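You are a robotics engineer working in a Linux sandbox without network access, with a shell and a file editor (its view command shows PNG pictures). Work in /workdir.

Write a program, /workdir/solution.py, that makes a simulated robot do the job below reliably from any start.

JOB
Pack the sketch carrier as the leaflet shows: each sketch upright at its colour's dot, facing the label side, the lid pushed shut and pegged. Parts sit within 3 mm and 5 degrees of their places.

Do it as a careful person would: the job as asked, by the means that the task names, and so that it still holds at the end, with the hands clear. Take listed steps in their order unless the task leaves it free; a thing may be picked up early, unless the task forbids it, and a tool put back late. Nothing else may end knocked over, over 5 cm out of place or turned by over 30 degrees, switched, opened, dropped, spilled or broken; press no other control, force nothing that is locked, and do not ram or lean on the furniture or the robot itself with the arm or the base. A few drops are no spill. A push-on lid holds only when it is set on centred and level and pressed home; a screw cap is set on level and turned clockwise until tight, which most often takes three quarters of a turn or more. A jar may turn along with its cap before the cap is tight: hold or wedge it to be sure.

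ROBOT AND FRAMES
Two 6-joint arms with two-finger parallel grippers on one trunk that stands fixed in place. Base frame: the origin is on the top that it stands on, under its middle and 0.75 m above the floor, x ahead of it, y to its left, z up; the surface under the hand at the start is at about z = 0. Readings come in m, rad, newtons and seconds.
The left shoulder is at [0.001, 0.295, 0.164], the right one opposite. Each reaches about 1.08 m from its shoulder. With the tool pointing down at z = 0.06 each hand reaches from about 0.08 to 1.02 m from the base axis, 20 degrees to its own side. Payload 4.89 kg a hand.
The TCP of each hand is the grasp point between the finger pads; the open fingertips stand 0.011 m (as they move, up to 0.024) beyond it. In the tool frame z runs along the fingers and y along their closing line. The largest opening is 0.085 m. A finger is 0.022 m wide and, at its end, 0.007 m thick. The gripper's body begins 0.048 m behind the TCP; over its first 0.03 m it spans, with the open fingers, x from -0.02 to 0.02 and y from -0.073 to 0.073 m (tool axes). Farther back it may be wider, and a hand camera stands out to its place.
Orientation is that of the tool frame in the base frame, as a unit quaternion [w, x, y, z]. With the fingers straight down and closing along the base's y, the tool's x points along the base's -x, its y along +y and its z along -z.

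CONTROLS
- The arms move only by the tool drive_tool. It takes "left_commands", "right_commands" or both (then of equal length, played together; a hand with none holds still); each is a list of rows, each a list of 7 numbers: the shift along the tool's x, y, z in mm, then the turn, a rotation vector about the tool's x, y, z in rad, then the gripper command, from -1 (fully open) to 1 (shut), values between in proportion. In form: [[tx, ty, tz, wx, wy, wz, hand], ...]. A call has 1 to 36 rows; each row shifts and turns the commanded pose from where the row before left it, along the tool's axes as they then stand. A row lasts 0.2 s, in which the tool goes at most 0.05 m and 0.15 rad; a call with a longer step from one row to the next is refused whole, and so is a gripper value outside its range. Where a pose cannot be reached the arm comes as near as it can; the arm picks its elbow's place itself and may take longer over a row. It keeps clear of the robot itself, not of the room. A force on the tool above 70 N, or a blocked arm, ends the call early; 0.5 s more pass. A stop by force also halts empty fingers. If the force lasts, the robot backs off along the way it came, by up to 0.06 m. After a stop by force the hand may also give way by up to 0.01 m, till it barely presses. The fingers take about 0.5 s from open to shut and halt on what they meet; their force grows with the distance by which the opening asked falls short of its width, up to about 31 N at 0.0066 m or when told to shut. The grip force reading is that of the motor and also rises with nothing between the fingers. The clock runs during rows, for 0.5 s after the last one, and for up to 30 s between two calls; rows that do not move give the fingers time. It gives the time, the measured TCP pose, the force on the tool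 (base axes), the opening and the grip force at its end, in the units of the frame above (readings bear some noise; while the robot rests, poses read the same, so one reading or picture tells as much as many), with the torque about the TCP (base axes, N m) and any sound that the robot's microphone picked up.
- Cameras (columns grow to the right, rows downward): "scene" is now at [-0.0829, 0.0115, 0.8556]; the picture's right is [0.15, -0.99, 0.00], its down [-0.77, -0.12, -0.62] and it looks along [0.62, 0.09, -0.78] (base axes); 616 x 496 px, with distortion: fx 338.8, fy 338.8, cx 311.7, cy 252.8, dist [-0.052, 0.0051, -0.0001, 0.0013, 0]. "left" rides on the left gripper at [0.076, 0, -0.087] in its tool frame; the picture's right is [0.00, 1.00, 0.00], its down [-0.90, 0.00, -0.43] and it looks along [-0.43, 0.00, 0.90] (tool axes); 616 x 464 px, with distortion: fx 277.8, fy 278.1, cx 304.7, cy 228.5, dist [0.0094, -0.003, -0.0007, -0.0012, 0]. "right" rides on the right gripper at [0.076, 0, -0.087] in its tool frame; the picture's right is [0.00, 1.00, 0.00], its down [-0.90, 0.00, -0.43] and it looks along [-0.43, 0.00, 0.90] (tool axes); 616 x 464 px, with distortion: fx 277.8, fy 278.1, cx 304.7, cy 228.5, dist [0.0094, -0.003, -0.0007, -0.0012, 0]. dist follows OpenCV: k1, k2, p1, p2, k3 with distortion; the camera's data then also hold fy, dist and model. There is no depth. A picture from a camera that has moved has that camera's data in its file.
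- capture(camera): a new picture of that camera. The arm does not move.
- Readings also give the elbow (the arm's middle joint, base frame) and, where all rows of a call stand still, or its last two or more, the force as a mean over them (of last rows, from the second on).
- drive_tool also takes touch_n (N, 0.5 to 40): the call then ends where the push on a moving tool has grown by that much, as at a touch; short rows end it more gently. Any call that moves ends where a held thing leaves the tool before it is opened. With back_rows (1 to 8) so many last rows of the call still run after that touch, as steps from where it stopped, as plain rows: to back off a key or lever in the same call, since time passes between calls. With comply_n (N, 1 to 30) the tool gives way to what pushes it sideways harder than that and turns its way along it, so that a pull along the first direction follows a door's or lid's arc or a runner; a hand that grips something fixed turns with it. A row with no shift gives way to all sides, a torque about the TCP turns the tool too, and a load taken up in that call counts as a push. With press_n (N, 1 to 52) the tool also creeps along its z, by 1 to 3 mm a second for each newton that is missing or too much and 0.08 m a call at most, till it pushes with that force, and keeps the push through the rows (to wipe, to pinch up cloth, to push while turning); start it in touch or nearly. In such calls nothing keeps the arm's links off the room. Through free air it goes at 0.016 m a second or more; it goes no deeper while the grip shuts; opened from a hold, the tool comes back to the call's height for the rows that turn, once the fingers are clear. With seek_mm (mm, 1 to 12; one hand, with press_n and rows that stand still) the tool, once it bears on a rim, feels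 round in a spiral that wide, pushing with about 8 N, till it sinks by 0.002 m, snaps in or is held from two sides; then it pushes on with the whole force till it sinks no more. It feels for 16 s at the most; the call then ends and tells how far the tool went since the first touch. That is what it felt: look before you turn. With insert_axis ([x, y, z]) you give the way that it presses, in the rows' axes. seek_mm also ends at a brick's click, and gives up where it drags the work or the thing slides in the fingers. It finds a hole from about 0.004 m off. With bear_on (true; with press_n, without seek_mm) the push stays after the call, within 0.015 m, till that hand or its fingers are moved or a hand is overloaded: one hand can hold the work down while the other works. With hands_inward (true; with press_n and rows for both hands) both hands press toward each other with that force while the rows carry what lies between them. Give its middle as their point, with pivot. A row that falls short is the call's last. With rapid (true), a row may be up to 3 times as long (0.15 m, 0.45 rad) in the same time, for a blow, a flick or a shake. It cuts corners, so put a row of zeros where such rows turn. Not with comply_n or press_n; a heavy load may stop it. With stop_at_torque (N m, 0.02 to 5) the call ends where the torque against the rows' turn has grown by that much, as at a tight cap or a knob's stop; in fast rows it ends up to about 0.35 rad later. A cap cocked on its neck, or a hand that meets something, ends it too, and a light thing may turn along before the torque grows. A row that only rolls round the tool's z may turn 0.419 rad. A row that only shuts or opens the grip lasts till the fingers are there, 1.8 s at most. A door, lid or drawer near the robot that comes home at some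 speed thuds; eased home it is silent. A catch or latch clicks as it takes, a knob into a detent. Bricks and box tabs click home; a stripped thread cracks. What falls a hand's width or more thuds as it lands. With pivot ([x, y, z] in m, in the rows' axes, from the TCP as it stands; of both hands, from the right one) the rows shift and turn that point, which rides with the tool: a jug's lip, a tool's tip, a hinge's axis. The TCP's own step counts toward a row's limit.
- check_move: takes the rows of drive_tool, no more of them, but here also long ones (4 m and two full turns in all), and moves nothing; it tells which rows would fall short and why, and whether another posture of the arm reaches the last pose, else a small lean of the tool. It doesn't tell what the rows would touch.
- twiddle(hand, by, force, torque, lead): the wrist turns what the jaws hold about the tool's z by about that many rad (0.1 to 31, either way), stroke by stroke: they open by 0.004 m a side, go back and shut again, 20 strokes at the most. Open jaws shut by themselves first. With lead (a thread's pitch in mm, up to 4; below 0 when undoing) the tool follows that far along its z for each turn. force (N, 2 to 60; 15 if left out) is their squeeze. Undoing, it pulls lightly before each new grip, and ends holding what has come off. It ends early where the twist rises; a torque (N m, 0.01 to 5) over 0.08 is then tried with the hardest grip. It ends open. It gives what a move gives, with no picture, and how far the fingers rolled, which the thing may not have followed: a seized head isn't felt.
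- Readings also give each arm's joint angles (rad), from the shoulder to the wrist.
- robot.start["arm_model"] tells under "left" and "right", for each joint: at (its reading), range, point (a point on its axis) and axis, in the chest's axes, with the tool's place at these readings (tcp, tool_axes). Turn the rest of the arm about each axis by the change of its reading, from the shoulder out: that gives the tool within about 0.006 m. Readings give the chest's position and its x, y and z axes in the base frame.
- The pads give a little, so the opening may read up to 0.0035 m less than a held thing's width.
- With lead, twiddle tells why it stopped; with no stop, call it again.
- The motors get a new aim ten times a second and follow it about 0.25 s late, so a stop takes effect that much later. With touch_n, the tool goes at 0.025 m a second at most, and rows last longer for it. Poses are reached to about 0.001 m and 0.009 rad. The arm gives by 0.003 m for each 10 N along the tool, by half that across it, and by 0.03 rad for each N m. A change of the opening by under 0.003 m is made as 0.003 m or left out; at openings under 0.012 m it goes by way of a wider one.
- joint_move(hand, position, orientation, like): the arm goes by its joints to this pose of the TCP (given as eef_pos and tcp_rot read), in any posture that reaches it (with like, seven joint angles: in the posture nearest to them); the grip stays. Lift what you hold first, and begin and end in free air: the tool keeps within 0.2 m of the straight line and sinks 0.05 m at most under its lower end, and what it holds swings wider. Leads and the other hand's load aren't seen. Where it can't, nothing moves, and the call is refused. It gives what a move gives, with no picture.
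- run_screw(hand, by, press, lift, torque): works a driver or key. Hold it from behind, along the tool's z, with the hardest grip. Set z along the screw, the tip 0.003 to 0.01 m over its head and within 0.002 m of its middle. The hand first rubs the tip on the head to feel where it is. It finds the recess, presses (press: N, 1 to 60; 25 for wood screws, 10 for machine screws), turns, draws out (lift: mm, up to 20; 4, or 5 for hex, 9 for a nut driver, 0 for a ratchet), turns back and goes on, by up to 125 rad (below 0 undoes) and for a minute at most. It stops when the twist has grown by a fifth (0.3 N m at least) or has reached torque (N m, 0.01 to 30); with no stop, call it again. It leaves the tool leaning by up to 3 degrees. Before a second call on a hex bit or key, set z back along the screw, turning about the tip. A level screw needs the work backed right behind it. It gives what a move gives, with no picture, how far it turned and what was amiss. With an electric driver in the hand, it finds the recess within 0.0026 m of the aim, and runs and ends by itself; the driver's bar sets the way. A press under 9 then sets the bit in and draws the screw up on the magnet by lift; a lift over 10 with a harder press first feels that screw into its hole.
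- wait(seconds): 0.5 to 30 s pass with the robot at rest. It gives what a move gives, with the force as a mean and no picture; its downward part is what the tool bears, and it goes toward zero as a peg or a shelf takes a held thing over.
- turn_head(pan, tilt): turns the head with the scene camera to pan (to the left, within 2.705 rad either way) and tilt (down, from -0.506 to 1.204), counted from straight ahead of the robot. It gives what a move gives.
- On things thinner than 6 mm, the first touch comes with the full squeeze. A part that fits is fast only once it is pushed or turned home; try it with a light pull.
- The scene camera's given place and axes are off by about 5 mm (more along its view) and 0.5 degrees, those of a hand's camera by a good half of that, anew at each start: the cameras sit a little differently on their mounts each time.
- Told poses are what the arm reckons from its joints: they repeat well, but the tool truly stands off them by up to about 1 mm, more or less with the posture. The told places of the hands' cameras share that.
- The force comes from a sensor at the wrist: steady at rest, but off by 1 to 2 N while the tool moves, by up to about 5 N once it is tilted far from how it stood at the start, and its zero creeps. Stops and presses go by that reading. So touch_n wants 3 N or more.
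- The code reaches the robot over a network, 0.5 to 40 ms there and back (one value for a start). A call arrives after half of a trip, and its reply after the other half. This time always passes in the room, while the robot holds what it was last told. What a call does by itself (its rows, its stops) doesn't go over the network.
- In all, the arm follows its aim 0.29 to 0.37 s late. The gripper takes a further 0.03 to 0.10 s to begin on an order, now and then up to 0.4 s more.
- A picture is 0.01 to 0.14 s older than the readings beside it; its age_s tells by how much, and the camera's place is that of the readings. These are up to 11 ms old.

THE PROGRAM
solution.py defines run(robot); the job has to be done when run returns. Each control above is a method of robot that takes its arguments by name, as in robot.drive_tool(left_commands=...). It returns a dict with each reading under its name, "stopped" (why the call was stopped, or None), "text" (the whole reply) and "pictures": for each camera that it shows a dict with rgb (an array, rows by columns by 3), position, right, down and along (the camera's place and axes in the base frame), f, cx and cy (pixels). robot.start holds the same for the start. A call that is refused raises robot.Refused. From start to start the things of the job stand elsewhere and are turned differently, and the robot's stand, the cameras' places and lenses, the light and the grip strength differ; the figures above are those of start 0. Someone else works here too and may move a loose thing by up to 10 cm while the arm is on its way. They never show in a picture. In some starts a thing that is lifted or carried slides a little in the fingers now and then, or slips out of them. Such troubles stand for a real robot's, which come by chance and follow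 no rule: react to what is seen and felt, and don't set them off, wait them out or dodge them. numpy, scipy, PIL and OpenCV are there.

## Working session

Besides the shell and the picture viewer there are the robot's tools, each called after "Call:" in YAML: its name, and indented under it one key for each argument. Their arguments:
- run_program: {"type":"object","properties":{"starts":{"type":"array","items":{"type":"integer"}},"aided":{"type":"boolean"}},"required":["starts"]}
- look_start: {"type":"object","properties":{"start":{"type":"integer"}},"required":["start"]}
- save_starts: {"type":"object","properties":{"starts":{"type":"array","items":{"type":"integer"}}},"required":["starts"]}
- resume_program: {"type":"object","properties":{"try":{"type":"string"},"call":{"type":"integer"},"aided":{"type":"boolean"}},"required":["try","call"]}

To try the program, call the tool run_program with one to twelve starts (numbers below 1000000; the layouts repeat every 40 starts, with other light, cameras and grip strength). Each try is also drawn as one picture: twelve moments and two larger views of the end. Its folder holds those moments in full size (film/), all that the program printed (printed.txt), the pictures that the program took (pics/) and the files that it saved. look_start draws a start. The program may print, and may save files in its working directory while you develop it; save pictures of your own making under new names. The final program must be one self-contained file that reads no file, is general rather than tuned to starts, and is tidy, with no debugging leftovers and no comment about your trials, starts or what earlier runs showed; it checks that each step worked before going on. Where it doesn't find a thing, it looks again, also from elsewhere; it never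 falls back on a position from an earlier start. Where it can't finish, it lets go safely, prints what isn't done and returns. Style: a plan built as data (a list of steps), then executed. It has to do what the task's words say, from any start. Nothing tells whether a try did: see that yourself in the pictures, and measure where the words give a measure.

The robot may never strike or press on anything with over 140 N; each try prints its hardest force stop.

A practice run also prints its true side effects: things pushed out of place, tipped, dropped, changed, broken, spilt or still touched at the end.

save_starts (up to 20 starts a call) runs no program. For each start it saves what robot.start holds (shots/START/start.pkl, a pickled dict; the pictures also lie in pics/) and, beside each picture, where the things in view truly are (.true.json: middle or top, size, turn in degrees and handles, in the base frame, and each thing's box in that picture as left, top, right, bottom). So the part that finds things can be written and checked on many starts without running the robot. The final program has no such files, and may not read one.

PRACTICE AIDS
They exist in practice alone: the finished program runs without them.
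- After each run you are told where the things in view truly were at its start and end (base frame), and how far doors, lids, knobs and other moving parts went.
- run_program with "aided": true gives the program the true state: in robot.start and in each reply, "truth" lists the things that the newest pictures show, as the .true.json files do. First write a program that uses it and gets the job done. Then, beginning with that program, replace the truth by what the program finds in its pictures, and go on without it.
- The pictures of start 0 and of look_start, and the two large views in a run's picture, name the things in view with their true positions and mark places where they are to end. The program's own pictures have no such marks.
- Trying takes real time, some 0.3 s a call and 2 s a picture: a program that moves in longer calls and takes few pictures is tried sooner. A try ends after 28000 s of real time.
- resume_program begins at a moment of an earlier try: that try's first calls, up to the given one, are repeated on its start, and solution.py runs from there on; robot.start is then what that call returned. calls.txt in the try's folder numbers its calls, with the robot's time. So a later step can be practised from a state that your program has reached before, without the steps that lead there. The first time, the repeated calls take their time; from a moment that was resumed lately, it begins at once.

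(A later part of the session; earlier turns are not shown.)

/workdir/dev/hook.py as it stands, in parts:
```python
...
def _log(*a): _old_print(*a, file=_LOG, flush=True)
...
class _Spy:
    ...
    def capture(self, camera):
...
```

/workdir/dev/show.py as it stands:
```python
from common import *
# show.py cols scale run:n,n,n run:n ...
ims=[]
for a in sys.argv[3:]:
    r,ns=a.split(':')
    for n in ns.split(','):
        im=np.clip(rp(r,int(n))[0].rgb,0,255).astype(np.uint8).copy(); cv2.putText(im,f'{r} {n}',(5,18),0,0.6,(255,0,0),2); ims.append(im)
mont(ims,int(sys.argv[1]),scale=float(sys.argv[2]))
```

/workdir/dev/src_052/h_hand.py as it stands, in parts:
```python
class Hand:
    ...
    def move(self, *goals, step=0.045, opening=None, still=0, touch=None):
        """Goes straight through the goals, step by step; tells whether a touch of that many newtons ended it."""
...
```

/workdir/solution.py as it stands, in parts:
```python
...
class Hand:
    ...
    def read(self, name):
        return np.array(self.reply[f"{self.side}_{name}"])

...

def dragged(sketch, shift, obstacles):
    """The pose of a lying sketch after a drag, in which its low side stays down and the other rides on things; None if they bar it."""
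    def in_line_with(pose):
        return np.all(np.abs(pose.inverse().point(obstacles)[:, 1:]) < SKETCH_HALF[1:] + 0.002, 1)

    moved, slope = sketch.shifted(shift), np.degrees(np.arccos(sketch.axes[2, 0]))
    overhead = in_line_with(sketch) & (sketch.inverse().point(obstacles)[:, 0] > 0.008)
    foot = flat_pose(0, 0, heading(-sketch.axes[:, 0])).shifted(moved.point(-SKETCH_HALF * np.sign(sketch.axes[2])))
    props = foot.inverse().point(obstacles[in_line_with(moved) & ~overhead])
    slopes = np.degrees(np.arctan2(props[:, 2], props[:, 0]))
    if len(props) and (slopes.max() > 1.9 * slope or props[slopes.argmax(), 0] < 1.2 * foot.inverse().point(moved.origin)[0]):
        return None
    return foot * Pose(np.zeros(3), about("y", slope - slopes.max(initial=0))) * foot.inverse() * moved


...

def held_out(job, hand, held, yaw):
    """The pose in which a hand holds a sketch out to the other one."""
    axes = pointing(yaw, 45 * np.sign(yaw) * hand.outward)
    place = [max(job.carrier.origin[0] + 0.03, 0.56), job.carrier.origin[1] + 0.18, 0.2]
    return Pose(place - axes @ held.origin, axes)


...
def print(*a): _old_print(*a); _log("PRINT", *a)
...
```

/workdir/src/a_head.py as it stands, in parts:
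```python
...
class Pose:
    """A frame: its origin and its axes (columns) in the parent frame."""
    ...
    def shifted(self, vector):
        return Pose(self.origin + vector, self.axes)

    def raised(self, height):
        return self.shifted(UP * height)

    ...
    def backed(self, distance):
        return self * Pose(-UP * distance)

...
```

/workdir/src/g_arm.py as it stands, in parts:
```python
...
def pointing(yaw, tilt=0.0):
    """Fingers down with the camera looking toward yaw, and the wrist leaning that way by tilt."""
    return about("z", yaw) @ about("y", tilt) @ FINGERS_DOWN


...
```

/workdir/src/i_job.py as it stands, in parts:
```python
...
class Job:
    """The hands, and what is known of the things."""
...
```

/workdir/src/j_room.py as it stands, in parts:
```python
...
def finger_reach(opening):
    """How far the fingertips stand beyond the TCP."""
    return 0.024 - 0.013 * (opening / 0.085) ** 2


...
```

```bash
cd /workdir; sed -n 204,400p runs/054_start38/log.txt | grep -v CHECK | grep -n "sight_fallen \[\|drag_free\|PRINT\|PINCH\|STOP\|70\.\? N\|above" | cut -c1-220; grep -n -i "force\|stop" runs/054_start38/calls.txt | head
```

```text
3:PRINT pack the blue sketch: it slipped out of the right hand
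36: 309.6 r pinch_fallen/locate_fallen/sight_fallen [ 363.  -220.4  194.1] e[-0.6 -0.  -0.1] r[-0.  -0.1 -0.1] F[ 0.3  0.4 -0.2] gap14.8  
39: 321.6 r pinch_fallen/locate_fallen/sight_fallen [ 308.2 -221.3  197.9] e[ 0.2 -0.1 -0.5] r[0.1 0.1 0. ] F[ 0.5  0.1 -0.5] gap14.8  
42:      sight_fallen [ 324.4 -220.5   10.4] y179.5 t79.2,-0.1
43: 338.6 r pinch_fallen/drag_free [ 264.5 -220.3   39. ] e[-0.5 -0.7  0.8] r[ 0.2  0.  -0. ] F[ 0.5 -0.1 -0.4] gap0.0  
44: 341.1 r pinch_fallen/drag_free [ 264.5 -220.3   14. ] e[ 0.1 -0.4 11. ] r[ 0.2  0.  -0. ] F[0.  0.  0.7] gap0.0 TOUCH 
45: 342.7 r pinch_fallen/drag_free [ 290.6 -220.9   24. ] e[-18.5   0.2   1.2] r[-0.1 -0.1 -0. ] F[ 0.1  0.2 -0.4] gap0.0 TOUCH 
46: 344.0 r pinch_fallen/drag_free [ 272.1 -220.7   55.2] e[-0.5  0.  -0.6] r[0. 0. 0.] F[ 0.1 -0.3 -0.7] gap0.0  
61: 369.9 r pinch_fallen/locate_fallen/sight_fallen [ 364.  -220.4  193.6] e[ 0.1 -0.7  0.8] r[-0.3 -0.1 -0. ] F[ 0.  -0.7 -0.2] gap14.8  
64: 381.9 r pinch_fallen/locate_fallen/sight_fallen [ 308.2 -220.9  197.9] e[ 0.3 -0.   0.1] r[-0.   0.1  0.1] F[0.3 0.3 0.1] gap14.8  
67:      sight_fallen [ 325.7 -220.1   10.4] y179.1 t78.7,-0.2
68: 404.2 r pinch_fallen/drag_free [ 265.9 -220.3   39. ] e[ 0.1 -0.9  1.1] r[-0.1  0.1  0.2] F[0.3 0.3 0. ] gap0.0  
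69: 406.7 r pinch_fallen/drag_free [ 265.9 -220.3   14. ] e[ 0.5 -1.1 11.2] r[0.  0.  0.2] F[ 0.  -0.3  0.6] gap0.0 TOUCH 
70: 408.8 r pinch_fallen/drag_free [ 291.4 -221.8   24.2] e[-9.6  0.2  1.1] r[-0.   0.2  0. ] F[ 0.9  0.1 -0.3] gap0.0 stopped in row 8 (right hand): the force on the tool passed its limit at 70 N (the reading 
71:PRINT pack the blue sketch: stopped in row 8 (right hand): the force on the tool passed its limit at 70 N (the readings are from after the stop); the commanded pose is now the measured one
102: 453.5 r pinch_fallen/locate_fallen/sight_fallen [ 366.7 -218.8  196.1] e[-0.3  0.3  0.1] r[ 0.1 -0.  -0.3] F[ 0.1 -0.1 -0.6] gap14.8  
105: 464.7 r pinch_fallen/locate_fallen/sight_fallen [ 313.  -220.5  199.1] e[-0.4  0.2 -0.3] r[-0.1 -0.1 -0. ] F[ 0.4  0.4 -0.1] gap14.8  
108:      sight_fallen [ 332.7 -219.9   11.7] y180.0 t77.0,-0.0
109: 492.1 r pinch_fallen/drag_free [ 273.2 -220.    39. ] e[-0.  -0.4  0.4] r[-0.1  0.1 -0. ] F[0.9 0.2 0.2] gap0.0  
110: 494.6 r pinch_fallen/drag_free [ 273.2 -220.    14. ] e[ 0.2 -0.4 11.3] r[-0.2 -0.  -0. ] F[1.1 0.4 0.5] gap0.0 TOUCH 
111: 496.3 r pinch_fallen/drag_free [ 291.4 -220.4   24.3] e[-9.7  0.1  0.9] r[0. 0. 0.] F[1.  0.3 0. ] gap0.0 TOUCH 
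112: 497.6 r pinch_fallen/drag_free [ 281.7 -220.3   55.2] e[-0.3 -0.2 -0.2] r[0. 0. 0.] F[ 0.   0.1 -0.1] gap0.0  
127: 524.3 r pinch_fallen/locate_fallen/sight_fallen [ 367.8 -219.6  196.6] e[ 0.3  0.2 -0.5] r[ 0.3  0.  -0.1] F[1.1 0.3 0.1] gap14.8  
130: 535.6 r pinch_fallen/locate_fallen/sight_fallen [ 314.3 -220.7  199.7] e[ 0.4 -0.2 -0. ] r[0.1 0.2 0.1] F[ 0.5  0.  -0.3] gap14.8  
133:      sight_fallen [ 334.4 -219.8   12.4] y179.6 t76.6,-0.1
134: 564.1 r pinch_fallen/drag_free [ 275.1 -219.8   39. ] e[0.4 0.8 0.3] r[0.1 0.1 0.2] F[ 0.2  0.2 -0.4] gap0.0  
135: 566.6 r pinch_fallen/drag_free [ 275.1 -219.8   14. ] e[ 0.   1.  11.3] r[0.2 0.  0.2] F[ 0.9  0.1 -0.1] gap0.0 TOUCH 
136: 568.1 r pinch_fallen/drag_free [ 291.1 -218.9   24.3] e[-9.1 -0.3  1. ] r[0. 0. 0.] F[ 0.8 -0.2 -0.5] gap0.0 TOUCH 
137: 569.4 r pinch_fallen/drag_free [ 282.  -219.2   55.3] e[-0.3 -0.1 -0.8] r[0. 0. 0.] F[ 1.  -0.3 -0.6] gap0.0  
152: 595.1 r pinch_fallen/locate_fallen/sight_fallen [ 367.6 -219.9  196.5] e[-0.2 -0.   0. ] r[0.1 0.1 0.1] F[0.8 0.3 0.6] gap14.8  
155: 607.1 r pinch_fallen/locate_fallen/sight_fallen [ 315.  -220.7  199.9] e[-0.2 -0.7 -0.3] r[-0.1  0.  -0.2] F[ 0.1  0.8 -1.3] gap14.8  
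158:      sight_fallen [ 334.6 -219.8   12.4] y179.9 t76.7,-0.0
159: 634.2 r pinch_fallen/drag_free [ 275.2 -219.9   39. ] e[-0.8  0.5  0.3] r[ 0.   0.  -0.2] F[ 0.5 -0.2 -0.7] gap0.0  
160: 636.9 r pinch_fallen/drag_free [ 275.2 -219.9   14. ] e[ 0.6  0.6 11. ] r[ 0.  0. -0.] F[1.  0.3 0.5] gap0.0 TOUCH 
161: 638.3 r pinch_fallen/drag_free [ 291.8 -219.3   24. ] e[-11.5  -0.4   1.3] r[ 0.1 -0.1  0. ] F[ 0.8 -0.5 -0.4] gap0.0 TOUCH 
162: 639.6 r pinch_fallen/drag_free [ 280.3 -219.7   55.3] e[-0.5  0.2 -0.5] r[0. 0. 0.] F[ 0.2  0.1 -0.6] gap0.0  
163:PRINT pack the blue sketch: there is no room for the fingers round it
165:PRINT Not done: pack the yellow sketch; pack the blue sketch; take the hands away
```

```bash
cd /workdir/dev; python3 show.py 2 1.0 054_start2:41,43 054_start8:75,79
```

```text
(no output)
```

View /workdir/dev/m.png

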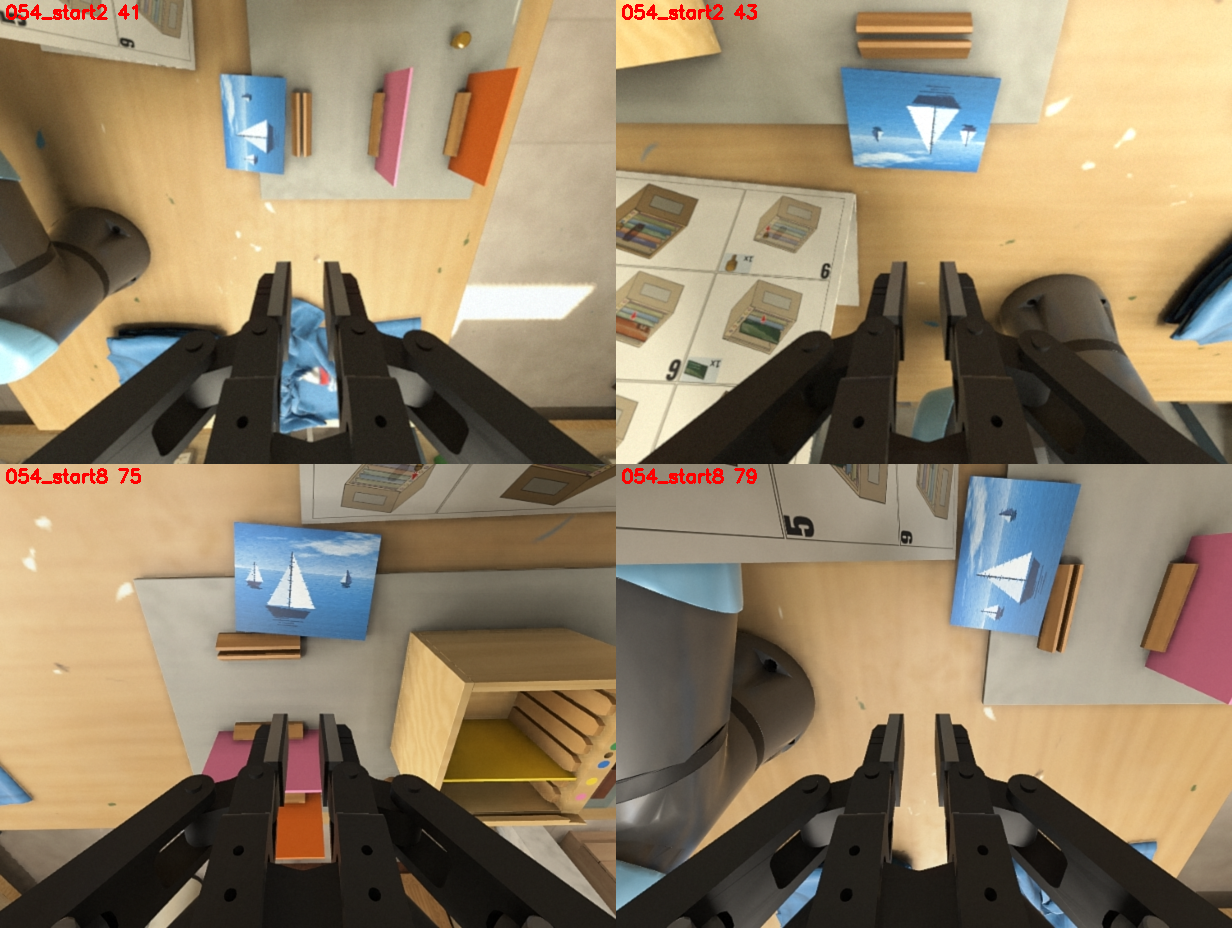

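```bash
cd /workdir; ls runs/053_start9 | grep -v pkl; ls dev; grep -rl "def drags" --include=*.py . | head; for s in $(ls -d runs/053_*); do echo "== $s"; grep "DROP\|PRINT\|PINCH\|      sight_fallen\|drag_free" $s/log.txt | grep -v "F\[.*gap0.0  $" | cut -c1-150; done
```

```text
calls.txt
film
film.png
log.txt
pics
printed.txt
solution.py
aided1.py
aided1_run.py
baseline_016.py
build.py
cam.py
common.py
common_old.py
e1.py
e2.py
e3.py
e4.py
ed.py
exp_corner.py
exp_drops.py
exp_drops2.py
exp_inject.py
exp_late.py
exp_leaf.py
exp_near.py
exp_peek.py
exp_peg.py
exp_rel.py
exp_slip.py
exp_spot.py
exp_tilt.py
faces.pkl
fallset.py
fam.py
g1.py
g2.py
hook.py
lab.py
lab_old.py
land.pkl
late.py
leaf2.py
leaf3.py
lg.py
lib0.py
lib1.py
ll.sh
m.png
m2.png
mk_land.py
mont.py
mounts.pkl
peg2.py
peg3.py
peg4.py
peg5.py
peg6.py
pegc.py
pegd.py
pegh.py
peghome.pkl
ringt.py
show.py
src_017
src_030
src_034
src_036
src_042
src_046
src_052
strips.py
t1.py
t104.py
t2.py
t3.py
t4.py
t5.py
t80.py
t88.py
tA.py
tB.py
tB2.py
tC.py
tD.py
tE.py
tE_old.py
t_arm.py
t_arm2.py
t_arm3.py
t_arm4.py
t_cal.py
t_cal2.py
t_cal3.py
t_cal4.py
t_col.py
t_drag.py
t_drops.py
t_edge.py
t_face.py
t_fall.py
t_fall2.py
t_fall3.py
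t_fall4.py
t_hand1.py
t_held.py
t_held2.py
t_held3.py
t_lid0.py
t_lid1.py
t_lid2.py
t_lid3.py
t_lid4.py
t_peg0.py
t_peg1.py
t_peg2.py
t_peg3.py
t_peg4.py
t_sk.py
t_sk2.py
t_sk3.py
t_tmp.py
t_tube.py
tab.py
tflat.py
tleaf.py
tleaf2.py
tspot.py
./src/l_fallen.py
./solution.py
./dev/src_036/l_fallen.py
./dev/src_046/l_fallen.py
./dev/src_052/l_fallen.py
./dev/src_042/l_fallen.py
./runs/035_start13/solution.py
./runs/036_start61/solution.py
./runs/052_start4/solution.py
./runs/043_start90/solution.py
== runs/053_start1
DROP left 2 [503.  405.7 173. ]
PRINT pack the yellow sketch: it slipped out of the left hand
      sight_fallen [455.2 407.4  20.3] y-178.8 t71.4,-3.3
      PINCH left merit 2.3 open 26.0 back [43.2 13.7 89.2] slide [0. 0. 0.]
DROP right 2 [ 502.9 -170.6  173. ]
PRINT pack the blue sketch: it slipped out of the right hand
      sight_fallen [ 427.4 -169.7   11.3] y-179.2 t80.9,-2.4
 353.9 r pinch_fallen/drag_free [ 461.4 -169.2   28. ] e[-0.3  0.9 10.9] r[ 0.1 -0.1  0.2] F[-0.6 -0.5  0.9] gap0.0 TOUCH 
      sight_fallen [ 428.2 -169.1   11.4] y-179.2 t80.7,-2.3
 405.5 r pinch_fallen/drag_free [ 462.2 -168.6   28. ] e[-0.1  0.9 10.8] r[ 0.2  0.  -0. ] F[-0.3 -0.4  1.1] gap0.0 TOUCH 
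      sight_fallen [ 428.5 -168.7   11.4] y-179.1 t80.7,-2.2
 460.8 r pinch_fallen/drag_free [ 462.5 -168.2   28. ] e[ 0.9  0.1 10.7] r[ 0.1 -0.1 -0. ] F[-0.2 -0.6  0.8] gap0.0 TOUCH 
PRINT pack the blue sketch: there is no room for the fingers round it
      sight_fallen [ 428.9 -168.5   11.5] y179.9 t80.6,-2.4
 533.3 r pinch_fallen/drag_free [ 462.9 -168.6   28. ] e[ 0.6  0.8 10.7] r[ 0.  -0.2 -0.2] F[ 0.  -0.3  0.5] gap0.0 TOUCH 
      sight_fallen [ 430.3 -167.    11.7] y179.9 t80.2,-2.2
 585.3 r pinch_fallen/drag_free [ 464.3 -167.1   28. ] e[ 0.2  0.1 10.6] r[ 0.   0.  -0.2] F[ 0.2 -0.2  0.9] gap0.0 TOUCH 
      sight_fallen [ 433.  -164.3   11.9] y179.4 t79.3,-1.9
 638.1 r pinch_fallen/drag_free [ 467.  -164.6   28. ] e[-0.3  0.4  7.8] r[-0.   0.2  0.2] F[ 0.2 -0.8  0.7] gap0.0 TOUCH 
PRINT pack the blue sketch: there is no room for the fingers round it
PRINT Not done: pack the blue sketch; take the hands away
== runs/053_start11
DROP left 3 [452.8 256.  195.3]
PRINT pack the yellow sketch: it slipped out of the left hand
DROP right 3 [ 452.  -319.8  195.3]
PRINT pack the blue sketch: it slipped out of the right hand
      sight_fallen [ 381.2 -319.7   11.6] y-179.9 t78.0,-0.6
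 216.2 r pinch_fallen/drag_free [ 415.2 -319.6   28. ] e[-0.1 -0.3 11. ] r[-0.1 -0.1  0.2] F[ 0.6 -0.4  0.5] gap0.0 TOUCH 
      sight_fallen [ 385.2 -319.5   12.4] y-88.3 t89.7,0.3
      PINCH right merit -1.5 open 14.7 back [  4.2 -82.1  56.9] slide [-0.6 11.   0.1]
PRINT pack the blue sketch: it slipped out of the left hand
      sight_fallen [489.6  72.7  12.3] y-169.6 t89.7,0.3
      PINCH left merit -6.5 open 14.7 back [78.3 33.4 52.5] slide [-10.9  -1.3  -0.1]
PRINT The carrier is packed, shut and pegged.
== runs/053_start13
DROP left 3 [503.5 405.1 195.3]
PRINT pack the yellow sketch: it slipped out of the left hand
PRINT pack the yellow sketch: it slipped out of the left hand
      sight_fallen [435.3 413.3  12.6] y-179.1 t78.3,1.7
 185.5 l pinch_fallen/drag_free [469.3 413.8  28. ] e[0.  0.8 9.4] r[ 0.2  0.  -0.1] F[-0.5  0.4  1.1] gap0.0 TOUCH 
      sight_fallen [437.8 413.2  12.7] y176.9 t89.5,0.0
      PINCH left merit -1.5 open 14.7 back [10.2 81.2 57.4] slide [ -1.4 -10.9  -0. ]
DROP right 2 [ 499.4 -169.3  173. ]
PRINT pack the blue sketch: it slipped out of the right hand
PRINT The carrier is packed, shut and pegged.
== runs/053_start14
DROP left 2 [452.7 356.2 173. ]
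PRINT pack the yellow sketch: it slipped out of the left hand
      sight_fallen [376.9 356.4  11.2] y-177.6 t78.6,0.5
 157.6 l pinch_fallen/drag_free [410.8 357.9  28. ] e[ 0.3 -0.2  9.6] r[0.2 0.  0.1] F[ 0.8 -0.2  1. ] gap0.0 TOUCH 
      sight_fallen [385.2 357.2  12.8] y-99.5 t89.8,0.2
      PINCH left merit -1.5 open 14.7 back [ -0.7 -82.1  57.1] slide [ 0.1 11.   0. ]
DROP right 3 [ 452.3 -220.3  195.3]
PRINT pack the blue sketch: it slipped out of the right hand
PRINT The carrier is packed, shut and pegged.
== runs/053_start21
DROP left 3 [402.5 305.3 195.3]
PRINT pack the yellow sketch: it slipped out of the left hand
      sight_fallen [335.4 305.6  12.9] y77.0 t89.8,-0.2
      PINCH left merit -1.5 open 14.7 back [-0.5 82.1 57.1] slide [  0.1 -11.    0. ]
PRINT pack the yellow sketch: it slipped out of the right hand
      sight_fallen [558.2 107.5  27.6] y-91.2 t76.4,13.6
      PINCH left merit 2.3 open 26.0 back [-71.1 -17.   68.3] slide [0. 0. 0.]
DROP right 3 [ 402.6 -270.2  195.3]
PRINT pack the blue sketch: it slipped out of the right hand
      sight_fallen [ 334.5 -271.    12.4] y-179.9 t78.0,1.0
 541.9 r pinch_fallen/drag_free [ 368.5 -270.9   28. ] e[ 0.3 -0.4 10.4] r[ 0.  -0.2 -0. ] F[ 0.3 -0.1  0.6] gap0.0 TOUCH 
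      sight_fallen [ 338.  -271.1   12.2] y42.0 t89.7,-0.2
 589.4 r pinch_fallen/drag_free [ 353.  -272.3   27.6] e[ 0.4  0.1 10.9] r[ 0.2 -0.3  0.2] F[-0.6  0.1  0.6] gap0.0 TOUCH 
      sight_fallen [ 314.8 -303.6    9.4] y178.6 t81.8,0.4
 640.5 r pinch_fallen/drag_free [ 348.8 -304.4   28. ] e[ 1.1 -0.3 10.4] r[0.2 0.  0.2] F[-0.7 -0.4  0.9] gap0.0 TOUCH 
PRINT pack the blue sketch: there is no room for the fingers round it
      sight_fallen [ 325.3 -304.7   10.7] y179.2 t79.8,0.5
 706.3 r pinch_fallen/drag_free [ 359.3 -305.2   28. ] e[ 0.3 -0.5 10.8] r[ 0.2  0.  -0. ] F[-1.2 -0.1  0.8] gap0.0 TOUCH 
      sight_fallen [ 333.9 -304.1   12.1] y179.9 t78.1,0.7
 753.8 r pinch_fallen/drag_free [ 367.9 -304.1   28. ] e[ 0.1  0.4 10.4] r[ 0.1 -0.1 -0. ] F[-0.4 -0.1  0.4] gap0.0 TOUCH 
      sight_fallen [ 339.3 -305.1   12.4] y55.0 t89.4,-0.5
      PINCH right merit -1.5 open 14.7 back [ -2.3 -81.4  58. ] slide [ 0.4 11.  -0.1]
PRINT The carrier is packed, shut and pegged.
== runs/053_start29
DROP left 3 [503.2 305.5 195.3]
PRINT pack the yellow sketch: it slipped out of the left hand
      sight_fallen [422.  309.3  10.2] y-177.9 t79.2,0.4
 149.3 l pinch_fallen/drag_free [455.9 310.6  28. ] e[ 0.1 -0.1  9.8] r[-0.1 -0.1  0.3] F[-0.1  0.4  1.7] gap0.0 TOUCH 
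      sight_fallen [432.4 309.6  11.9] y-176.7 t77.3,0.6
 193.2 l pinch_fallen/drag_free [466.3 311.6  28. ] e[0.7 0.5 9.9] r[-0.2 -0.1 -0.2] F[0.  0.6 1.9] gap0.0 TOUCH 
      sight_fallen [437.4 310.2  12.7] y-147.6 t89.4,0.3
      PINCH left merit -1.5 open 14.7 back [-0.8 81.6 57.8] slide [  0.  -11.   -0.1]
DROP right 4 [ 501.8 -270.   217.7]
PRINT pack the blue sketch: it slipped out of the right hand
PRINT The carrier is packed, shut and pegged.
== runs/053_start38
DROP left 2 [402.6 355.6 173. ]
PRINT pack the yellow sketch: it slipped out of the left hand
      sight_fallen [334.  352.   12.5] y-179.4 t77.7,-0.7
 161.6 l pinch_fallen/drag_free [368.  352.4  28. ] e[-0.   0.4 10.1] r[ 0.1 -0.1 -0.1] F[0.5 0.2 2.1] gap0.0 TOUCH 
      sight_fallen [338.2 351.7  12.4] y-119.9 t89.9,0.1
      PINCH left merit -0.8 open 14.7 back [-5.6 81.7 57.4] slide [  0.7 -11.   -0. ]
DROP right 3 [ 402.8 -220.   195.3]
PRINT pack the blue sketch: it slipped out of the right hand
      sight_fallen [ 336.  -220.5   12.6] y-156.6 t89.8,0.1
      PINCH right merit -1.8 open 14.7 back [  8.3 -81.5  57.3] slide [-1.1 10.9  0. ]
PRINT pack the blue sketch: stopped in row 18 (right hand): the arm was blocked (hand on something outside); the commanded pose is now the measured on
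      sight_fallen [ 336.2 -220.5   12.5] y-166.6 t89.9,0.0
 456.2 r pinch_fallen/drag_free [ 351.1 -219.    28. ] e[ 0.6  0.2 10.8] r[-0.2 -0.  -0.2] F[0.4 0.5 0.2] gap0.0 TOUCH 
      sight_fallen [ 319.7 -255.8   10.1] y177.4 t80.9,-1.3
 507.5 r pinch_fallen/drag_free [ 353.7 -257.3   28. ] e[-0.5  1.2 10.8] r[ 0.1 -0.1  0.1] F[0.3 0.5 1.2] gap0.0 TOUCH 
      sight_fallen [ 330.3 -256.4   11.5] y179.0 t78.9,-1.3
 553.7 r pinch_fallen/drag_free [ 364.3 -257.    28. ] e[-0.1  0.1 11. ] r[-0.2 -0.   0.2] F[1.7 0.4 1.2] gap0.0 TOUCH 
PRINT pack the blue sketch: there is no room for the fingers round it
PRINT Not done: pack the blue sketch; take the hands away
== runs/053_start9
DROP left 4 [502.6 305.8 217.7]
PRINT pack the yellow sketch: it slipped out of the left hand
DROP right 4 [ 502.4 -270.3  217.7]
PRINT pack the blue sketch: it slipped out of the right hand
PRINT The carrier is packed, shut and pegged.
```

```bash
cd /workdir; python3 - <<'E'
s=open('runs/053_start9/solution.py').read()
a=s.index('def dragged('); b=s.index('def held_out(')
print(s[a:b])
E
for s in 1 29 11 14; do grep "drag_free" runs/053_start$s/log.txt | head -4 | cut -c1-140; done; grep -n -B12 -A3 "arm was blocked" runs/053_start38/log.txt | head -40 | cut -c1-200
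```

```text
def dragged(sketch, shift, obstacles):
    """The pose of a lying sketch after a drag, in which its low side stays down and the other rides on things; None if they bar it."""
    def in_line_with(pose):
        return np.all(np.abs(pose.inverse().point(obstacles)[:, 1:]) < SKETCH_HALF[1:] + 0.002, 1)

    moved, slope = sketch.shifted(shift), np.degrees(np.arccos(sketch.axes[2, 0]))
    overhead = in_line_with(sketch) & (sketch.inverse().point(obstacles)[:, 0] > 0.008)
    foot = flat_pose(0, 0, heading(-sketch.axes[:, 0])).shifted(moved.point(-SKETCH_HALF * np.sign(sketch.axes[2])))
    props = foot.inverse().point(obstacles[in_line_with(moved) & ~overhead])
    slopes = np.degrees(np.arctan2(props[:, 2], props[:, 0]))
    if len(props) and (slopes.max() > 1.9 * slope or props[slopes.argmax(), 0] < 1.2 * foot.inverse().point(moved.origin)[0]):
        return None
    return foot * Pose(np.zeros(3), about("y", slope - slopes.max(initial=0))) * foot.inverse() * moved


def drag_lines(job, sketch, obstacles):
    """The merit and the ends of each line along which a sketch may be dragged: to where it can be pinched, or has more room.

    One that has tipped over the board's edge is pressed flat at its high side and drawn back.
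    """
    uphill = about("z", heading(-sketch.axes[:, 0] if sketch.axes[2, 0] < 0.9995 else sketch.axes[:, 2]))
    high_side = Pose(sketch.origin + 0.034 * uphill[:, 0]).at_height(BOARD_Z + SKETCH_THICKNESS).origin
    if lowest_z(sketch) < BOARD_Z / 2 and job.on_board(high_side):
        yield from ((up, high_side, high_side + up * uphill[:, 0]) for up in (0.008, 0.013, 0.02, 0.03, 0.045))
        return
    for up, aside in itertools.product((0, 0.014, 0.028, -0.04), (0, 0.022, -0.022, 0.044, -0.044)):
        end = dragged(sketch, uphill @ [up, aside, 0], obstacles) if up or aside else None
        if end is not None and job.on_board(end.origin, -0.004) >= job.on_board(sketch.origin, -0.004):
            room = np.linalg.norm(obstacles - end.origin, axis=1).min(initial=0.2)
            merit = max((pinch.merit for pinch in pinches(job, end, obstacles)), default=room - 1)
            spot = [SKETCH_HALF[0], *(-0.015 * uphill[:, 0] @ sketch.axes[:, 1:])]
            yield merit - 0.02 * abs(aside), sketch.point(spot), end.point(spot)


def drags(job, sketch, obstacles):
    """Ways to drag a sketch with shut fingers."""
    for (merit, *ends), yaw in itertools.product(drag_lines(job, sketch, obstacles), (-90, 0, 90, 180)):
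        poses = [Pose(point, pointing(yaw)).backed(finger_reach(0)) for point in ends]
        if all(clearance(obstacles, pose, 0) > 0.003 for pose in poses):
            yield Drag(merit, *poses)


def drag_free(job, sketch, obstacles):
    hand = job.use(job.hand_for(sketch.origin))
    drag = next((drag for drag in best_first(drags(job, sketch, obstacles)) if hand.reaches(drag.press, drag.end)), None)
    if drag is None:
        raise Trouble("there is no room for the fingers round it")
    hand.travel(drag.press.raised(0.015), drag.press, drag.end, opening=0.001)
    if hand.move(drag.press.raised(-0.01), step=0.002, touch=4):
        hand.move(hand.aim.shifted(drag.end.origin - drag.press.origin).raised(-0.001), step=0.003, touch=15)
    hand.move(hand.aim.raised(0.03), step=0.01)



 351.3 r pinch_fallen/drag_free [ 461.4 -169.2   53. ] e[-0.8  0.7 -0.2] r[-0.1  0.1  0.2] F[-0.4 -0.3  0. ] gap0.0  
 353.9 r pinch_fallen/drag_free [ 461.4 -169.2   28. ] e[-0.3  0.9 10.9] r[ 0.1 -0.1  0.2] F[-0.6 -0.5  0.9] gap0.0 TOUCH 
 355.5 r pinch_fallen/drag_free [ 474.1 -168.1   37.9] e[-0.3 -0.1  0.9] r[-0.2  0.2  0. ] F[-1.  -0.6  2.3] gap0.0  
 356.8 r pinch_fallen/drag_free [ 474.1 -168.1   67.9] e[ 0.5 -0.3  0. ] r[0. 0. 0.] F[-0.4 -0.6 -0.9] gap0.0  
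 146.8 l pinch_fallen/drag_free [455.9 310.6  53. ] e[-0.6 -0.2 -0.7] r[-0.2 -0.   0.3] F[-0.5  0.9  0.5] gap0.0  
 149.3 l pinch_fallen/drag_free [455.9 310.6  28. ] e[ 0.1 -0.1  9.8] r[-0.1 -0.1  0.3] F[-0.1  0.4  1.7] gap0.0 TOUCH 
 151.4 l pinch_fallen/drag_free [476.  311.2  36.8] e[-0.6 -0.   1.1] r[-0.1  0.1 -0. ] F[-2.2  0.5  3.1] gap0.0  
 152.7 l pinch_fallen/drag_free [476.  311.2  66.8] e[0.1 0.1 0.5] r[0. 0. 0.] F[ 0.   0.4 -0.4] gap0.0  
 213.7 r pinch_fallen/drag_free [ 415.2 -319.6   53. ] e[ 0.  -0.4  0.3] r[-0.1 -0.1  0.1] F[ 0.2 -0.3 -0.4] gap0.0  
 216.2 r pinch_fallen/drag_free [ 415.2 -319.6   28. ] e[-0.1 -0.3 11. ] r[-0.1 -0.1  0.2] F[ 0.6 -0.4  0.5] gap0.0 TOUCH 
 217.5 r pinch_fallen/drag_free [ 423.1 -319.9   38. ] e[0.8 0.3 0.7] r[-0.1  0.1 -0. ] F[-1.  -0.6  2.2] gap0.0  
 218.8 r pinch_fallen/drag_free [ 423.1 -319.9   68. ] e[ 0.6  0.3 -0.3] r[0. 0. 0.] F[ 0.2 -0.7 -0.5] gap0.0  
 155.0 l pinch_fallen/drag_free [410.8 357.9  53. ] e[-0.3 -0.2  0.4] r[0.1 0.1 0.1] F[ 0.2 -0.1  0.1] gap0.0  
 157.6 l pinch_fallen/drag_free [410.8 357.9  28. ] e[ 0.3 -0.2  9.6] r[0.2 0.  0.1] F[ 0.8 -0.2  1. ] gap0.0 TOUCH 
 159.3 l pinch_fallen/drag_free [424.1 358.3  36.6] e[-0.5  0.4  0.9] r[-0.1  0.1  0. ] F[-1.8 -0.3  3. ] gap0.0  
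 160.8 l pinch_fallen/drag_free [424.1 358.3  66.6] e[-0.5  0.5 -0.4] r[0. 0. 0.] F[ 0.  -0.2 -1. ] gap0.0  
236-      find_fallen 0.97 [ 335.6 -220.7   12.2] y-149.7 t89.5,0.2 n[ -0.7  -0.4 100. ] top[-99.5 -10.1  -0.8]
237- 354.8 r pinch_fallen/locate_fallen/sight_fallen [ 335.9 -274.5  192.7] e[-0.  -0.4  0.5] r[ 0.2 -0.  -0.2] F[ 0.9  0.  -0.6] gap14.8  
238-   PIC 61 right pinch_fallen/locate_fallen/sight_fallen TRUTH 
239-      find_fallen 0.97 [ 335.9 -220.6   12.4] y13.0 t89.8,-0.0 n[  0.3   0.1 100. ] top[-99.5 -10.4   0.3]
240- 369.7 r pinch_fallen/locate_fallen/sight_fallen [ 335.7 -220.9  200.8] e[-0.1  0.8 -0. ] r[-0.3  0.2  0.1] F[ 0.1 -0.2 -0.6] gap14.8  
241-   PIC 62 right pinch_fallen/locate_fallen/sight_fallen TRUTH 
242-      find_fallen 0.89 [ 336.  -220.5   12.8] y-160.3 t89.5,0.1 n[ -0.9  -0.3 100. ] top[-99.5 -10.3  -0.9]
243-      sight_fallen [ 336.  -220.5   12.6] y-156.6 t89.8,0.1
244-      CHECK reaches/way_to/can_follow right hand would fall short: row 16, 17, 18 (row 16: the arm would meet the robot's body; short by 0.034 m and 0.0 rad; another posture of the arm rea
245-      CHECK reaches/way_to/can_follow right hand would fall short: row 16, 17, 18 (row 16: the arm would meet the robot's body; short by 0.034 m and 0.0 rad; another posture of the arm rea
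246-      CHECK reaches/way_to/can_follow right hand would fall short: row 31, 32, 33 (row 31: the arm would meet the robot's body; short by 0.03 m and 0.0 rad; another posture of the arm reac
247-      PINCH right merit -1.8 open 14.7 back [  8.3 -81.5  57.3] slide [-1.1 10.9  0. ]
248: 376.9 r pinch_raised_edge/close_on/close_on [ 307.9 -325.3   40. ] e[ 19.1  68.1 202.9] r[-159.1   36.5    7.3] F[ 2.8 -0.4 -3.2] gap14.8 stopped in row 18 (right hand): the arm was blocked (hand
249:PRINT pack the blue sketch: stopped in row 18 (right hand): the arm was blocked (hand on something outside); the commanded pose is now the measured one
250- 384.8 r clear_hands/clear/park [ 360. -340.  380.] e[ 0.  -0.7 -0. ] r[ 0.2 -0.2 -0.4] F[ 0.3  0.9 -0.2] gap14.8  
251- 388.6 l sketch_is_packed/watch_carrier [420.3   6.5 240. ] e[ 0.7 -0.6  0.5] r[-0.2 -0.2  0.2] F[-0.2  0.6  0.9] gap14.8  
252-   PIC 63 left sketch_is_packed/watch_carrier TRUTH yellow [495.  -2.  62.] y90.0 t0; carrier [465.   5.  65.] y90.0 t0
```

```bash
cd /workdir; cat dev/hook.py dev/build.py src/n_plan.py; grep -n "" runs/054_start2/calls.txt | awk '/ 21[0-9]\.| 22[0-5]\./' | cut -c1-160 | head -20; head -3 runs/054_start2/calls.txt
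```

```text
# ======== dev hook
import pickle, sys, traceback
np.set_printoptions(suppress=True, precision=1, linewidth=250)
_LOG = open("log.txt", "w")
_N = [0]; _T = {}
_old_print = print
def _log(*a): _old_print(*a, file=_LOG, flush=True)
def print(*a): _old_print(*a); _log("PRINT", *a)
def _short(n): return n.replace(' sea sketch','').replace('sketch carrier ','').replace('sketch ','').replace('sliding ','').replace('locking ','')
def _who():
    names = [f.name for f in traceback.extract_stack()[:-2]]
    return "/".join([n for n in names[names.index("carry_out") + 1:] if n not in ("travel", "look_from", "_move", "<genexpr>", "new", "take_fallen", "carry_out", "pack_sketch", "take_sketch", "look", "use", "capture")][-3:]) if "carry_out" in names else ""
def _pp(p): return f"{p.origin*1000} y{p.yaw:.1f} t{np.degrees(np.arcsin(p.axes[2,0])):.1f},{np.degrees(np.arcsin(p.axes[2,1])):.1f}" if p is not None else None
_old_move = Hand.move
def _move(self, *goals, **k):
    try:
        return _old_move(self, *goals, **k)
    finally:
        r = self.reply; g = goals[-1] if goals else self.aim
        st = (r["stopped"] or "")
        st = "TOUCH" if "as much as was asked" in st else st[:90]
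        _log(f"{r['clock']:6.1f} {self.side[0]} {_who()} {g.origin*1000} e{(self.pose.origin-g.origin)*1000} r{np.degrees(turn_of(self.pose.axes@g.axes.T))} F{self.read('ft_force')} gap{self.gap*1000:.1f} {st} {r.get('heard') or ''}")
Hand.move = _move
class _Spy:
    def __init__(self, robot): self.r = robot; self.start = robot.start; self.Refused = robot.Refused; self.job = None
    def __getattr__(self, n): return getattr(self.r, n)
    def check_move(self, **k):
        r = self.r.check_move(**k)
        if "fall short" in r["text"]: _log("      CHECK", _who(), r["text"][:150])
        return r
    def joint_move(self, **k):
        _log("      JOINT_MOVE"); return self.r.joint_move(**k)
    def capture(self, camera):
        r = self.r.capture(camera=camera); p = dict(r["pictures"][camera]); _N[0] += 1
        p["rgb"] = np.array(p["rgb"]); p["truth"] = r.get("truth")
        if camera != "scene":
            h = getattr(self.job, camera); p["mount"] = h.mount; p["tcp"] = (h.pose.origin, h.pose.axes)
        pickle.dump(p, open(f"p{_N[0]:03d}.pkl", "wb"))
        now = {_short(t["name"]): t for t in p["truth"] or []}
        changed = [f"{n} {np.array(t['centre'])*1000} y{t.get('yaw')} t{t.get('tilt')}" for n, t in now.items() if n in list(COLOURS) + ["lid", "peg", "carrier", "leaflet"] and (n not in _T or (_T[n]["centre"], _T[n].get("yaw"), _T[n].get("tilt")) != (t["centre"], t.get("yaw"), t.get("tilt")))]
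        _T.update(now)
        _log(f"   PIC {_N[0]} {camera} {_who()} TRUTH", "; ".join(changed))
        return r
def _wrap(name, show):
    old = globals()[name]
    def new(*a, **k):
        r = old(*a, **k); _log("     ", name, show(r, *a)); return r
    globals()[name] = new
_wrap("fit_carrier", lambda r, v, d: f"{len(d)} {_pp(r)}")
_wrap("find_sketch", lambda r, *a: _pp(r))
_wrap("find_fallen", lambda r, *a: f"{r[1]:.2f} {_pp(r[0])} " + (f"n{r[0].axes[:,0]*100} top{r[0].axes[:,2]*100}" if r[0] else ""))
_wrap("sight_fallen", lambda r, *a: _pp(r))
_wrap("inspect_held", lambda r, j, h, n, g: f"{r.origin*1000} top{r.axes[:,2]*100} guess {g.origin*1000} {g.axes[:,2]*100}")
_wrap("held_sketch", lambda r, v, e: f"{_pp(r)} d{(r.origin-e.origin)*1000}")
_wrap("find_lid", lambda r, *a: _pp(r))
_wrap("find_lid_in_groove", lambda r, v, c: r and _pp(c.inverse() * r))
_wrap("find_peg", lambda r, *a: [f"{p.origin*1000} a{p.axes[:,2]*100}" for p, _ in r])
_wrap("peg_shows", lambda r, *a: r)
_wrap("sight_peg", lambda r, *a: r and f"{r.origin*1000} a{r.axes[:,2]*100}")
_wrap("locate_peg", lambda r, *a: f"{r[0].side} merit {r[1].merit*1000:.1f} open {r[1].opening*1000:.0f} axis {r[1].held.axes[:,2]*100} held {r[1].held.origin*1000} back {-r[1].pose.axes[:,2]*100}")
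_wrap("edge_shows", lambda r, *a: r)
_wrap("spot_sketch", lambda r, v, n: n + " " + " | ".join(str(p*1000) for p in r))
_wrap("fit_mount", lambda r, *a: f"{r[0]*1000} {_pp(r[1])} {r[2]:.2f}")
_old_init = Job.__init__
def _init(self, robot): _old_init(self, robot); robot.job = self
Job.__init__ = _init
_old_carry = carry_out
def carry_out(job, step):
    _log("=====", step.what); return _old_carry(job, step)
_old_run = run
def run(robot):
    _old_run(_Spy(robot))
_wrap("held_lid", lambda r, v, e: f"d{(e.inverse()*r).origin*1000}")
_oe = edge_shows
def edge_shows(view, sketch):
    image = view.patch(sketch * Pose([0, 0.015, SKETCH_HALF[2]]), 0.006, 0.035, 0.0005)[0]
    left, middle, right = (image[:, first:first + 9] for first in (0, 8, 16))
    contrast = np.linalg.norm(middle - np.linspace(left, right, 21), axis=3).min(0)
    _log("      edge contrast %.0f" % np.percentile(contrast.max(1), 20)); return _oe(view, sketch)
_oc2 = close_on
def close_on(job, hand, pinch):
    _log("      PINCH", hand.side, f"merit {pinch.merit*1000:.1f} open {pinch.opening*1000:.1f} back {-pinch.pose.axes[:,2]*100} slide {pinch.slide*1000}"); return _oc2(job, hand, pinch)
_wrap("sight_in_carrier", lambda r, j, n: f"{r[1]:.2f} {(r[0].origin)*1000} n{r[0].axes[:,0]*100} top{r[0].axes[:,2]*100}")
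import sys,glob
s=''.join(open(f).read() for f in sorted(glob.glob('/workdir/src/[a-z]_*.py')))
for extra in sys.argv[1:]: s+=open(f'/workdir/dev/{extra}.py').read()
compile(s,'solution.py','exec')
open('/workdir/solution.py','w').write(s); print(len(s.splitlines()),'lines')


# ---------------------------------------------------------------- the plan

def clear_hands(job):
    for hand in sorted((job.left, job.right), key=lambda hand: hand.picked_at is not None):
        hand.clear()


Step = namedtuple("Step", "what action arguments")
PLAN = [
    Step("find the carrier", find_carrier, ()),
    *(Step(f"calibrate the {side} camera", calibrate, (side,)) for side in ("left", "right")),
    *(Step(f"pack the {name} sketch", pack_sketch, (name,)) for name in COLOURS),
    Step("slide the lid shut", shut_lid, ()),
    Step("peg the lid", peg_lid, ()),
    Step("take the hands away", clear_hands, ()),
]
GOES, ROUNDS = 3, 3


def carry_out(job, step):
    """Tries a step till it works; after a go that didn't, the hands are emptied and taken away."""
    for _ in range(GOES):
        try:
            step.action(job, *step.arguments)
            return True
        except (Trouble, job.robot.Refused) as trouble:
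            print(f"{step.what}: {trouble}")
        with contextlib.suppress(Trouble, job.robot.Refused):
            clear_hands(job)
    return False


def run(robot):
    """Steps of one kind may come in any order, so one that doesn't work is taken up again after the others."""
    job, undone = Job(robot), list(PLAN)
    while undone:
        stage = [step for step in undone if step.action is undone[0].action]
        for step in stage * ROUNDS:
            if step in undone and carry_out(job, step):
                undone.remove(step)
        if any(step in undone for step in stage):
            print("Not done: " + "; ".join(step.what for step in undone))
            return
    print("The carrier is packed, shut and pegged.")
187:187 210.1 s check_move
188:188 210.1 s check_move
189:189 217.9 s drive_tool
190:190 219.9 s drive_tool
191:191 222.4 s drive_tool
192:192 223.7 s drive_tool
193:193 224.9 s drive_tool
194:194 225.0 s check_move
1 0.1 s check_move
2 0.1 s check_move
3 3.9 s drive_tool
```

```bash
cd /workdir; cat > dev/exp_drag.py <<'E'

def run(robot):
    spy = _Spy(robot); job = Job(spy); h = job.right; h.opening = 0.001
    def where():
        for cam in ("right", "scene"):
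            t = [t for t in robot.capture(camera=cam).get("truth") or [] if "blue" in t["name"]]
            if t:
                _log("BLUE", np.array(t[0]["centre"]) * 1000, t[0].get("yaw"), t[0].get("tilt")); return np.array(t[0]["centre"])
    def tip(p, yaw, tilt=0): return Pose(p, pointing(yaw, tilt)).backed(finger_reach(0))
    h.move(h.aim.raised(0.05)); c = where()
    # shove with the side faces
    a = np.array([c[0] - 0.044 - 0.016, c[1], 0.0])
    try:
        h.move(tip(a, 0).raised(0.065)); h.move(tip(a, 0).raised(0.012))
        h.move(tip(a, 0).raised(-0.01), step=0.002, touch=4)
        h.move(h.aim.raised(0.0008)); h.move(h.aim.shifted([0.015, 0, 0]), step=0.003, touch=8)
    except Trouble as e: _log("TROUBLE", e)
    h.move(h.aim.raised(0.065)); c = where()
    sign = -1
    for yaw, depth, step in [(-90, 0.001, 0.003), (-90, 0.003, 0.003), (-90, 0.001, 0.012), (-90, 0.003, 0.012), (-90, 0.006, 0.006), (0, 0.001, 0.003), (0, 0.003, 0.012)]:
        _log("TRIAL", yaw, depth, step, sign)
        a = np.array([max(c[0], 0.335) + 0.02, c[1], 0.014])
        h.move(tip(a, yaw).raised(0.05)); h.move(tip(a, yaw).raised(0.015))
        h.move(tip(a, yaw).raised(-0.01), step=0.002, touch=4)
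        h.move(h.aim.raised(-depth), still=1)
        h.move(h.aim.shifted([0, sign * 0.024, 0]), step=step); sign = -sign
        h.move(h.aim.raised(0.05), step=0.02); c = where()
E
python3 dev/build.py hook exp_drag
```

```text
2246 lines
```

Call:
resume_program:
  try: "054_start2"
  call: 190
  aided: true

```text
start 2: the program crashed; ended at 220 s after 0 calls; force stops 0; side effects: none; picture: runs/055_start2/film.png
truly, at the start (base frame, m): pink sea sketch middle [0.511, -0.22, 0.056], turned 90.0 degrees; yellow sea sketch middle [0.401, 0.355, 0.056], turned 90.0 degrees; blue sea sketch middle [0.401, -0.22, 0.056], turned 90.0 degrees; green sea sketch middle [0.511, 0.355, 0.056], turned 90.0 degrees; orange sea sketch middle [0.621, -0.22, 0.056], turned 90.0 degrees; purple sea sketch middle [0.621, 0.355, 0.056], turned 90.0 degrees; sliding lid middle [0.588, 0.186, 0.023], turned 90.0 degrees; locking peg middle [0.589, -0.125, 0.027], turned 112.0 degrees; sketch carrier middle [0.465, 0.006, 0.065], turned 90.0 degrees; sketch carrier work board middle [0.5, 0.05, 0.015], turned 90.0 degrees; sketch carrier leaflet middle [0.189, 0.066, 0.133], turned 84.0 degrees
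truly, at the end (base frame, m): pink sea sketch middle [0.511, -0.22, 0.056], turned 90.0 degrees; yellow sea sketch middle [0.495, 0.0, 0.062], turned 90.0 degrees; blue sea sketch middle [0.333, -0.223, 0.012], turned 87.0 degrees; green sea sketch middle [0.511, 0.355, 0.056], turned 90.0 degrees; orange sea sketch middle [0.621, -0.22, 0.056], turned 90.0 degrees; purple sea sketch middle [0.621, 0.355, 0.056], turned 90.0 degrees; sliding lid middle [0.588, 0.186, 0.023], turned 90.0 degrees; locking peg middle [0.589, -0.125, 0.027], turned 112.0 degrees; sketch carrier leaflet middle [0.189, 0.066, 0.133], turned 84.0 degrees; sketch carrier middle [0.465, 0.006, 0.065], turned 90.0 degrees; sketch carrier work board middle [0.5, 0.05, 0.015], turned 90.0 degrees
Traceback (most recent call last):
  File "solution.py", line 2222, in run
    spy = _Spy(robot); job = Job(spy); h = job.right; h.opening = 0.001
                             ~~~^^^^^
  File "solution.py", line 2201, in _init
    def _init(self, robot): _old_init(self, robot); robot.job = self
                            ~~~~~~~~~^^^^^^^^^^^^^
  File "solution.py", line 1143, in __init__
    self.left, self.right = Hand(robot, "left"), Hand(robot, "right")
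                            ~~~~^^^^^^^^^^^^^^^
  File "solution.py", line 976, in __init__
    self.camera = self.pose.inverse() * View(robot.start["pictures"][side]).told
                                             ~~~~~~~~~~~~~~~~~~~~~~~^^^^^^
KeyError: 'left'
```

```bash
cd /workdir; python3 - <<'E'
s=open('dev/exp_drag.py').read()
s=s.replace("    spy = _Spy(robot);", "    robot.start.setdefault('pictures', {})\n    for cam in ('left', 'right'): robot.start['pictures'][cam] = robot.capture(camera=cam)['pictures'][cam]\n    spy = _Spy(robot);")
open('dev/exp_drag.py','w').write(s)
E
python3 dev/build.py hook exp_drag
```

```text
2248 lines
```

Call:
resume_program:
  try: "054_start2"
  call: 190
  aided: true

```text
start 2: the program ran to its end; ended at 291 s after 60 calls; force stops 0; side effects: none; picture: runs/056_start2/film.png
truly, at the start (base frame, m): pink sea sketch middle [0.511, -0.22, 0.056], turned 90.0 degrees; yellow sea sketch middle [0.401, 0.355, 0.056], turned 90.0 degrees; blue sea sketch middle [0.401, -0.22, 0.056], turned 90.0 degrees; green sea sketch middle [0.511, 0.355, 0.056], turned 90.0 degrees; orange sea sketch middle [0.621, -0.22, 0.056], turned 90.0 degrees; purple sea sketch middle [0.621, 0.355, 0.056], turned 90.0 degrees; sliding lid middle [0.588, 0.186, 0.023], turned 90.0 degrees; locking peg middle [0.589, -0.125, 0.027], turned 112.0 degrees; sketch carrier middle [0.465, 0.006, 0.065], turned 90.0 degrees; sketch carrier work board middle [0.5, 0.05, 0.015], turned 90.0 degrees; sketch carrier leaflet middle [0.189, 0.066, 0.133], turned 84.0 degrees
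truly, at the end (base frame, m): pink sea sketch middle [0.511, -0.22, 0.056], turned 90.0 degrees; yellow sea sketch middle [0.495, 0.0, 0.062], turned 90.0 degrees; blue sea sketch middle [0.341, -0.233, 0.012], turned 90.0 degrees; green sea sketch middle [0.511, 0.355, 0.056], turned 90.0 degrees; orange sea sketch middle [0.621, -0.22, 0.056], turned 90.0 degrees; purple sea sketch middle [0.621, 0.355, 0.056], turned 90.0 degrees; sliding lid middle [0.588, 0.186, 0.023], turned 90.0 degrees; locking peg middle [0.589, -0.125, 0.027], turned 112.0 degrees; sketch carrier middle [0.465, 0.006, 0.065], turned 90.0 degrees; sketch carrier work board middle [0.5, 0.05, 0.015], turned 90.0 degrees; sketch carrier leaflet middle [0.189, 0.066, 0.133], turned 84.0 degrees
```

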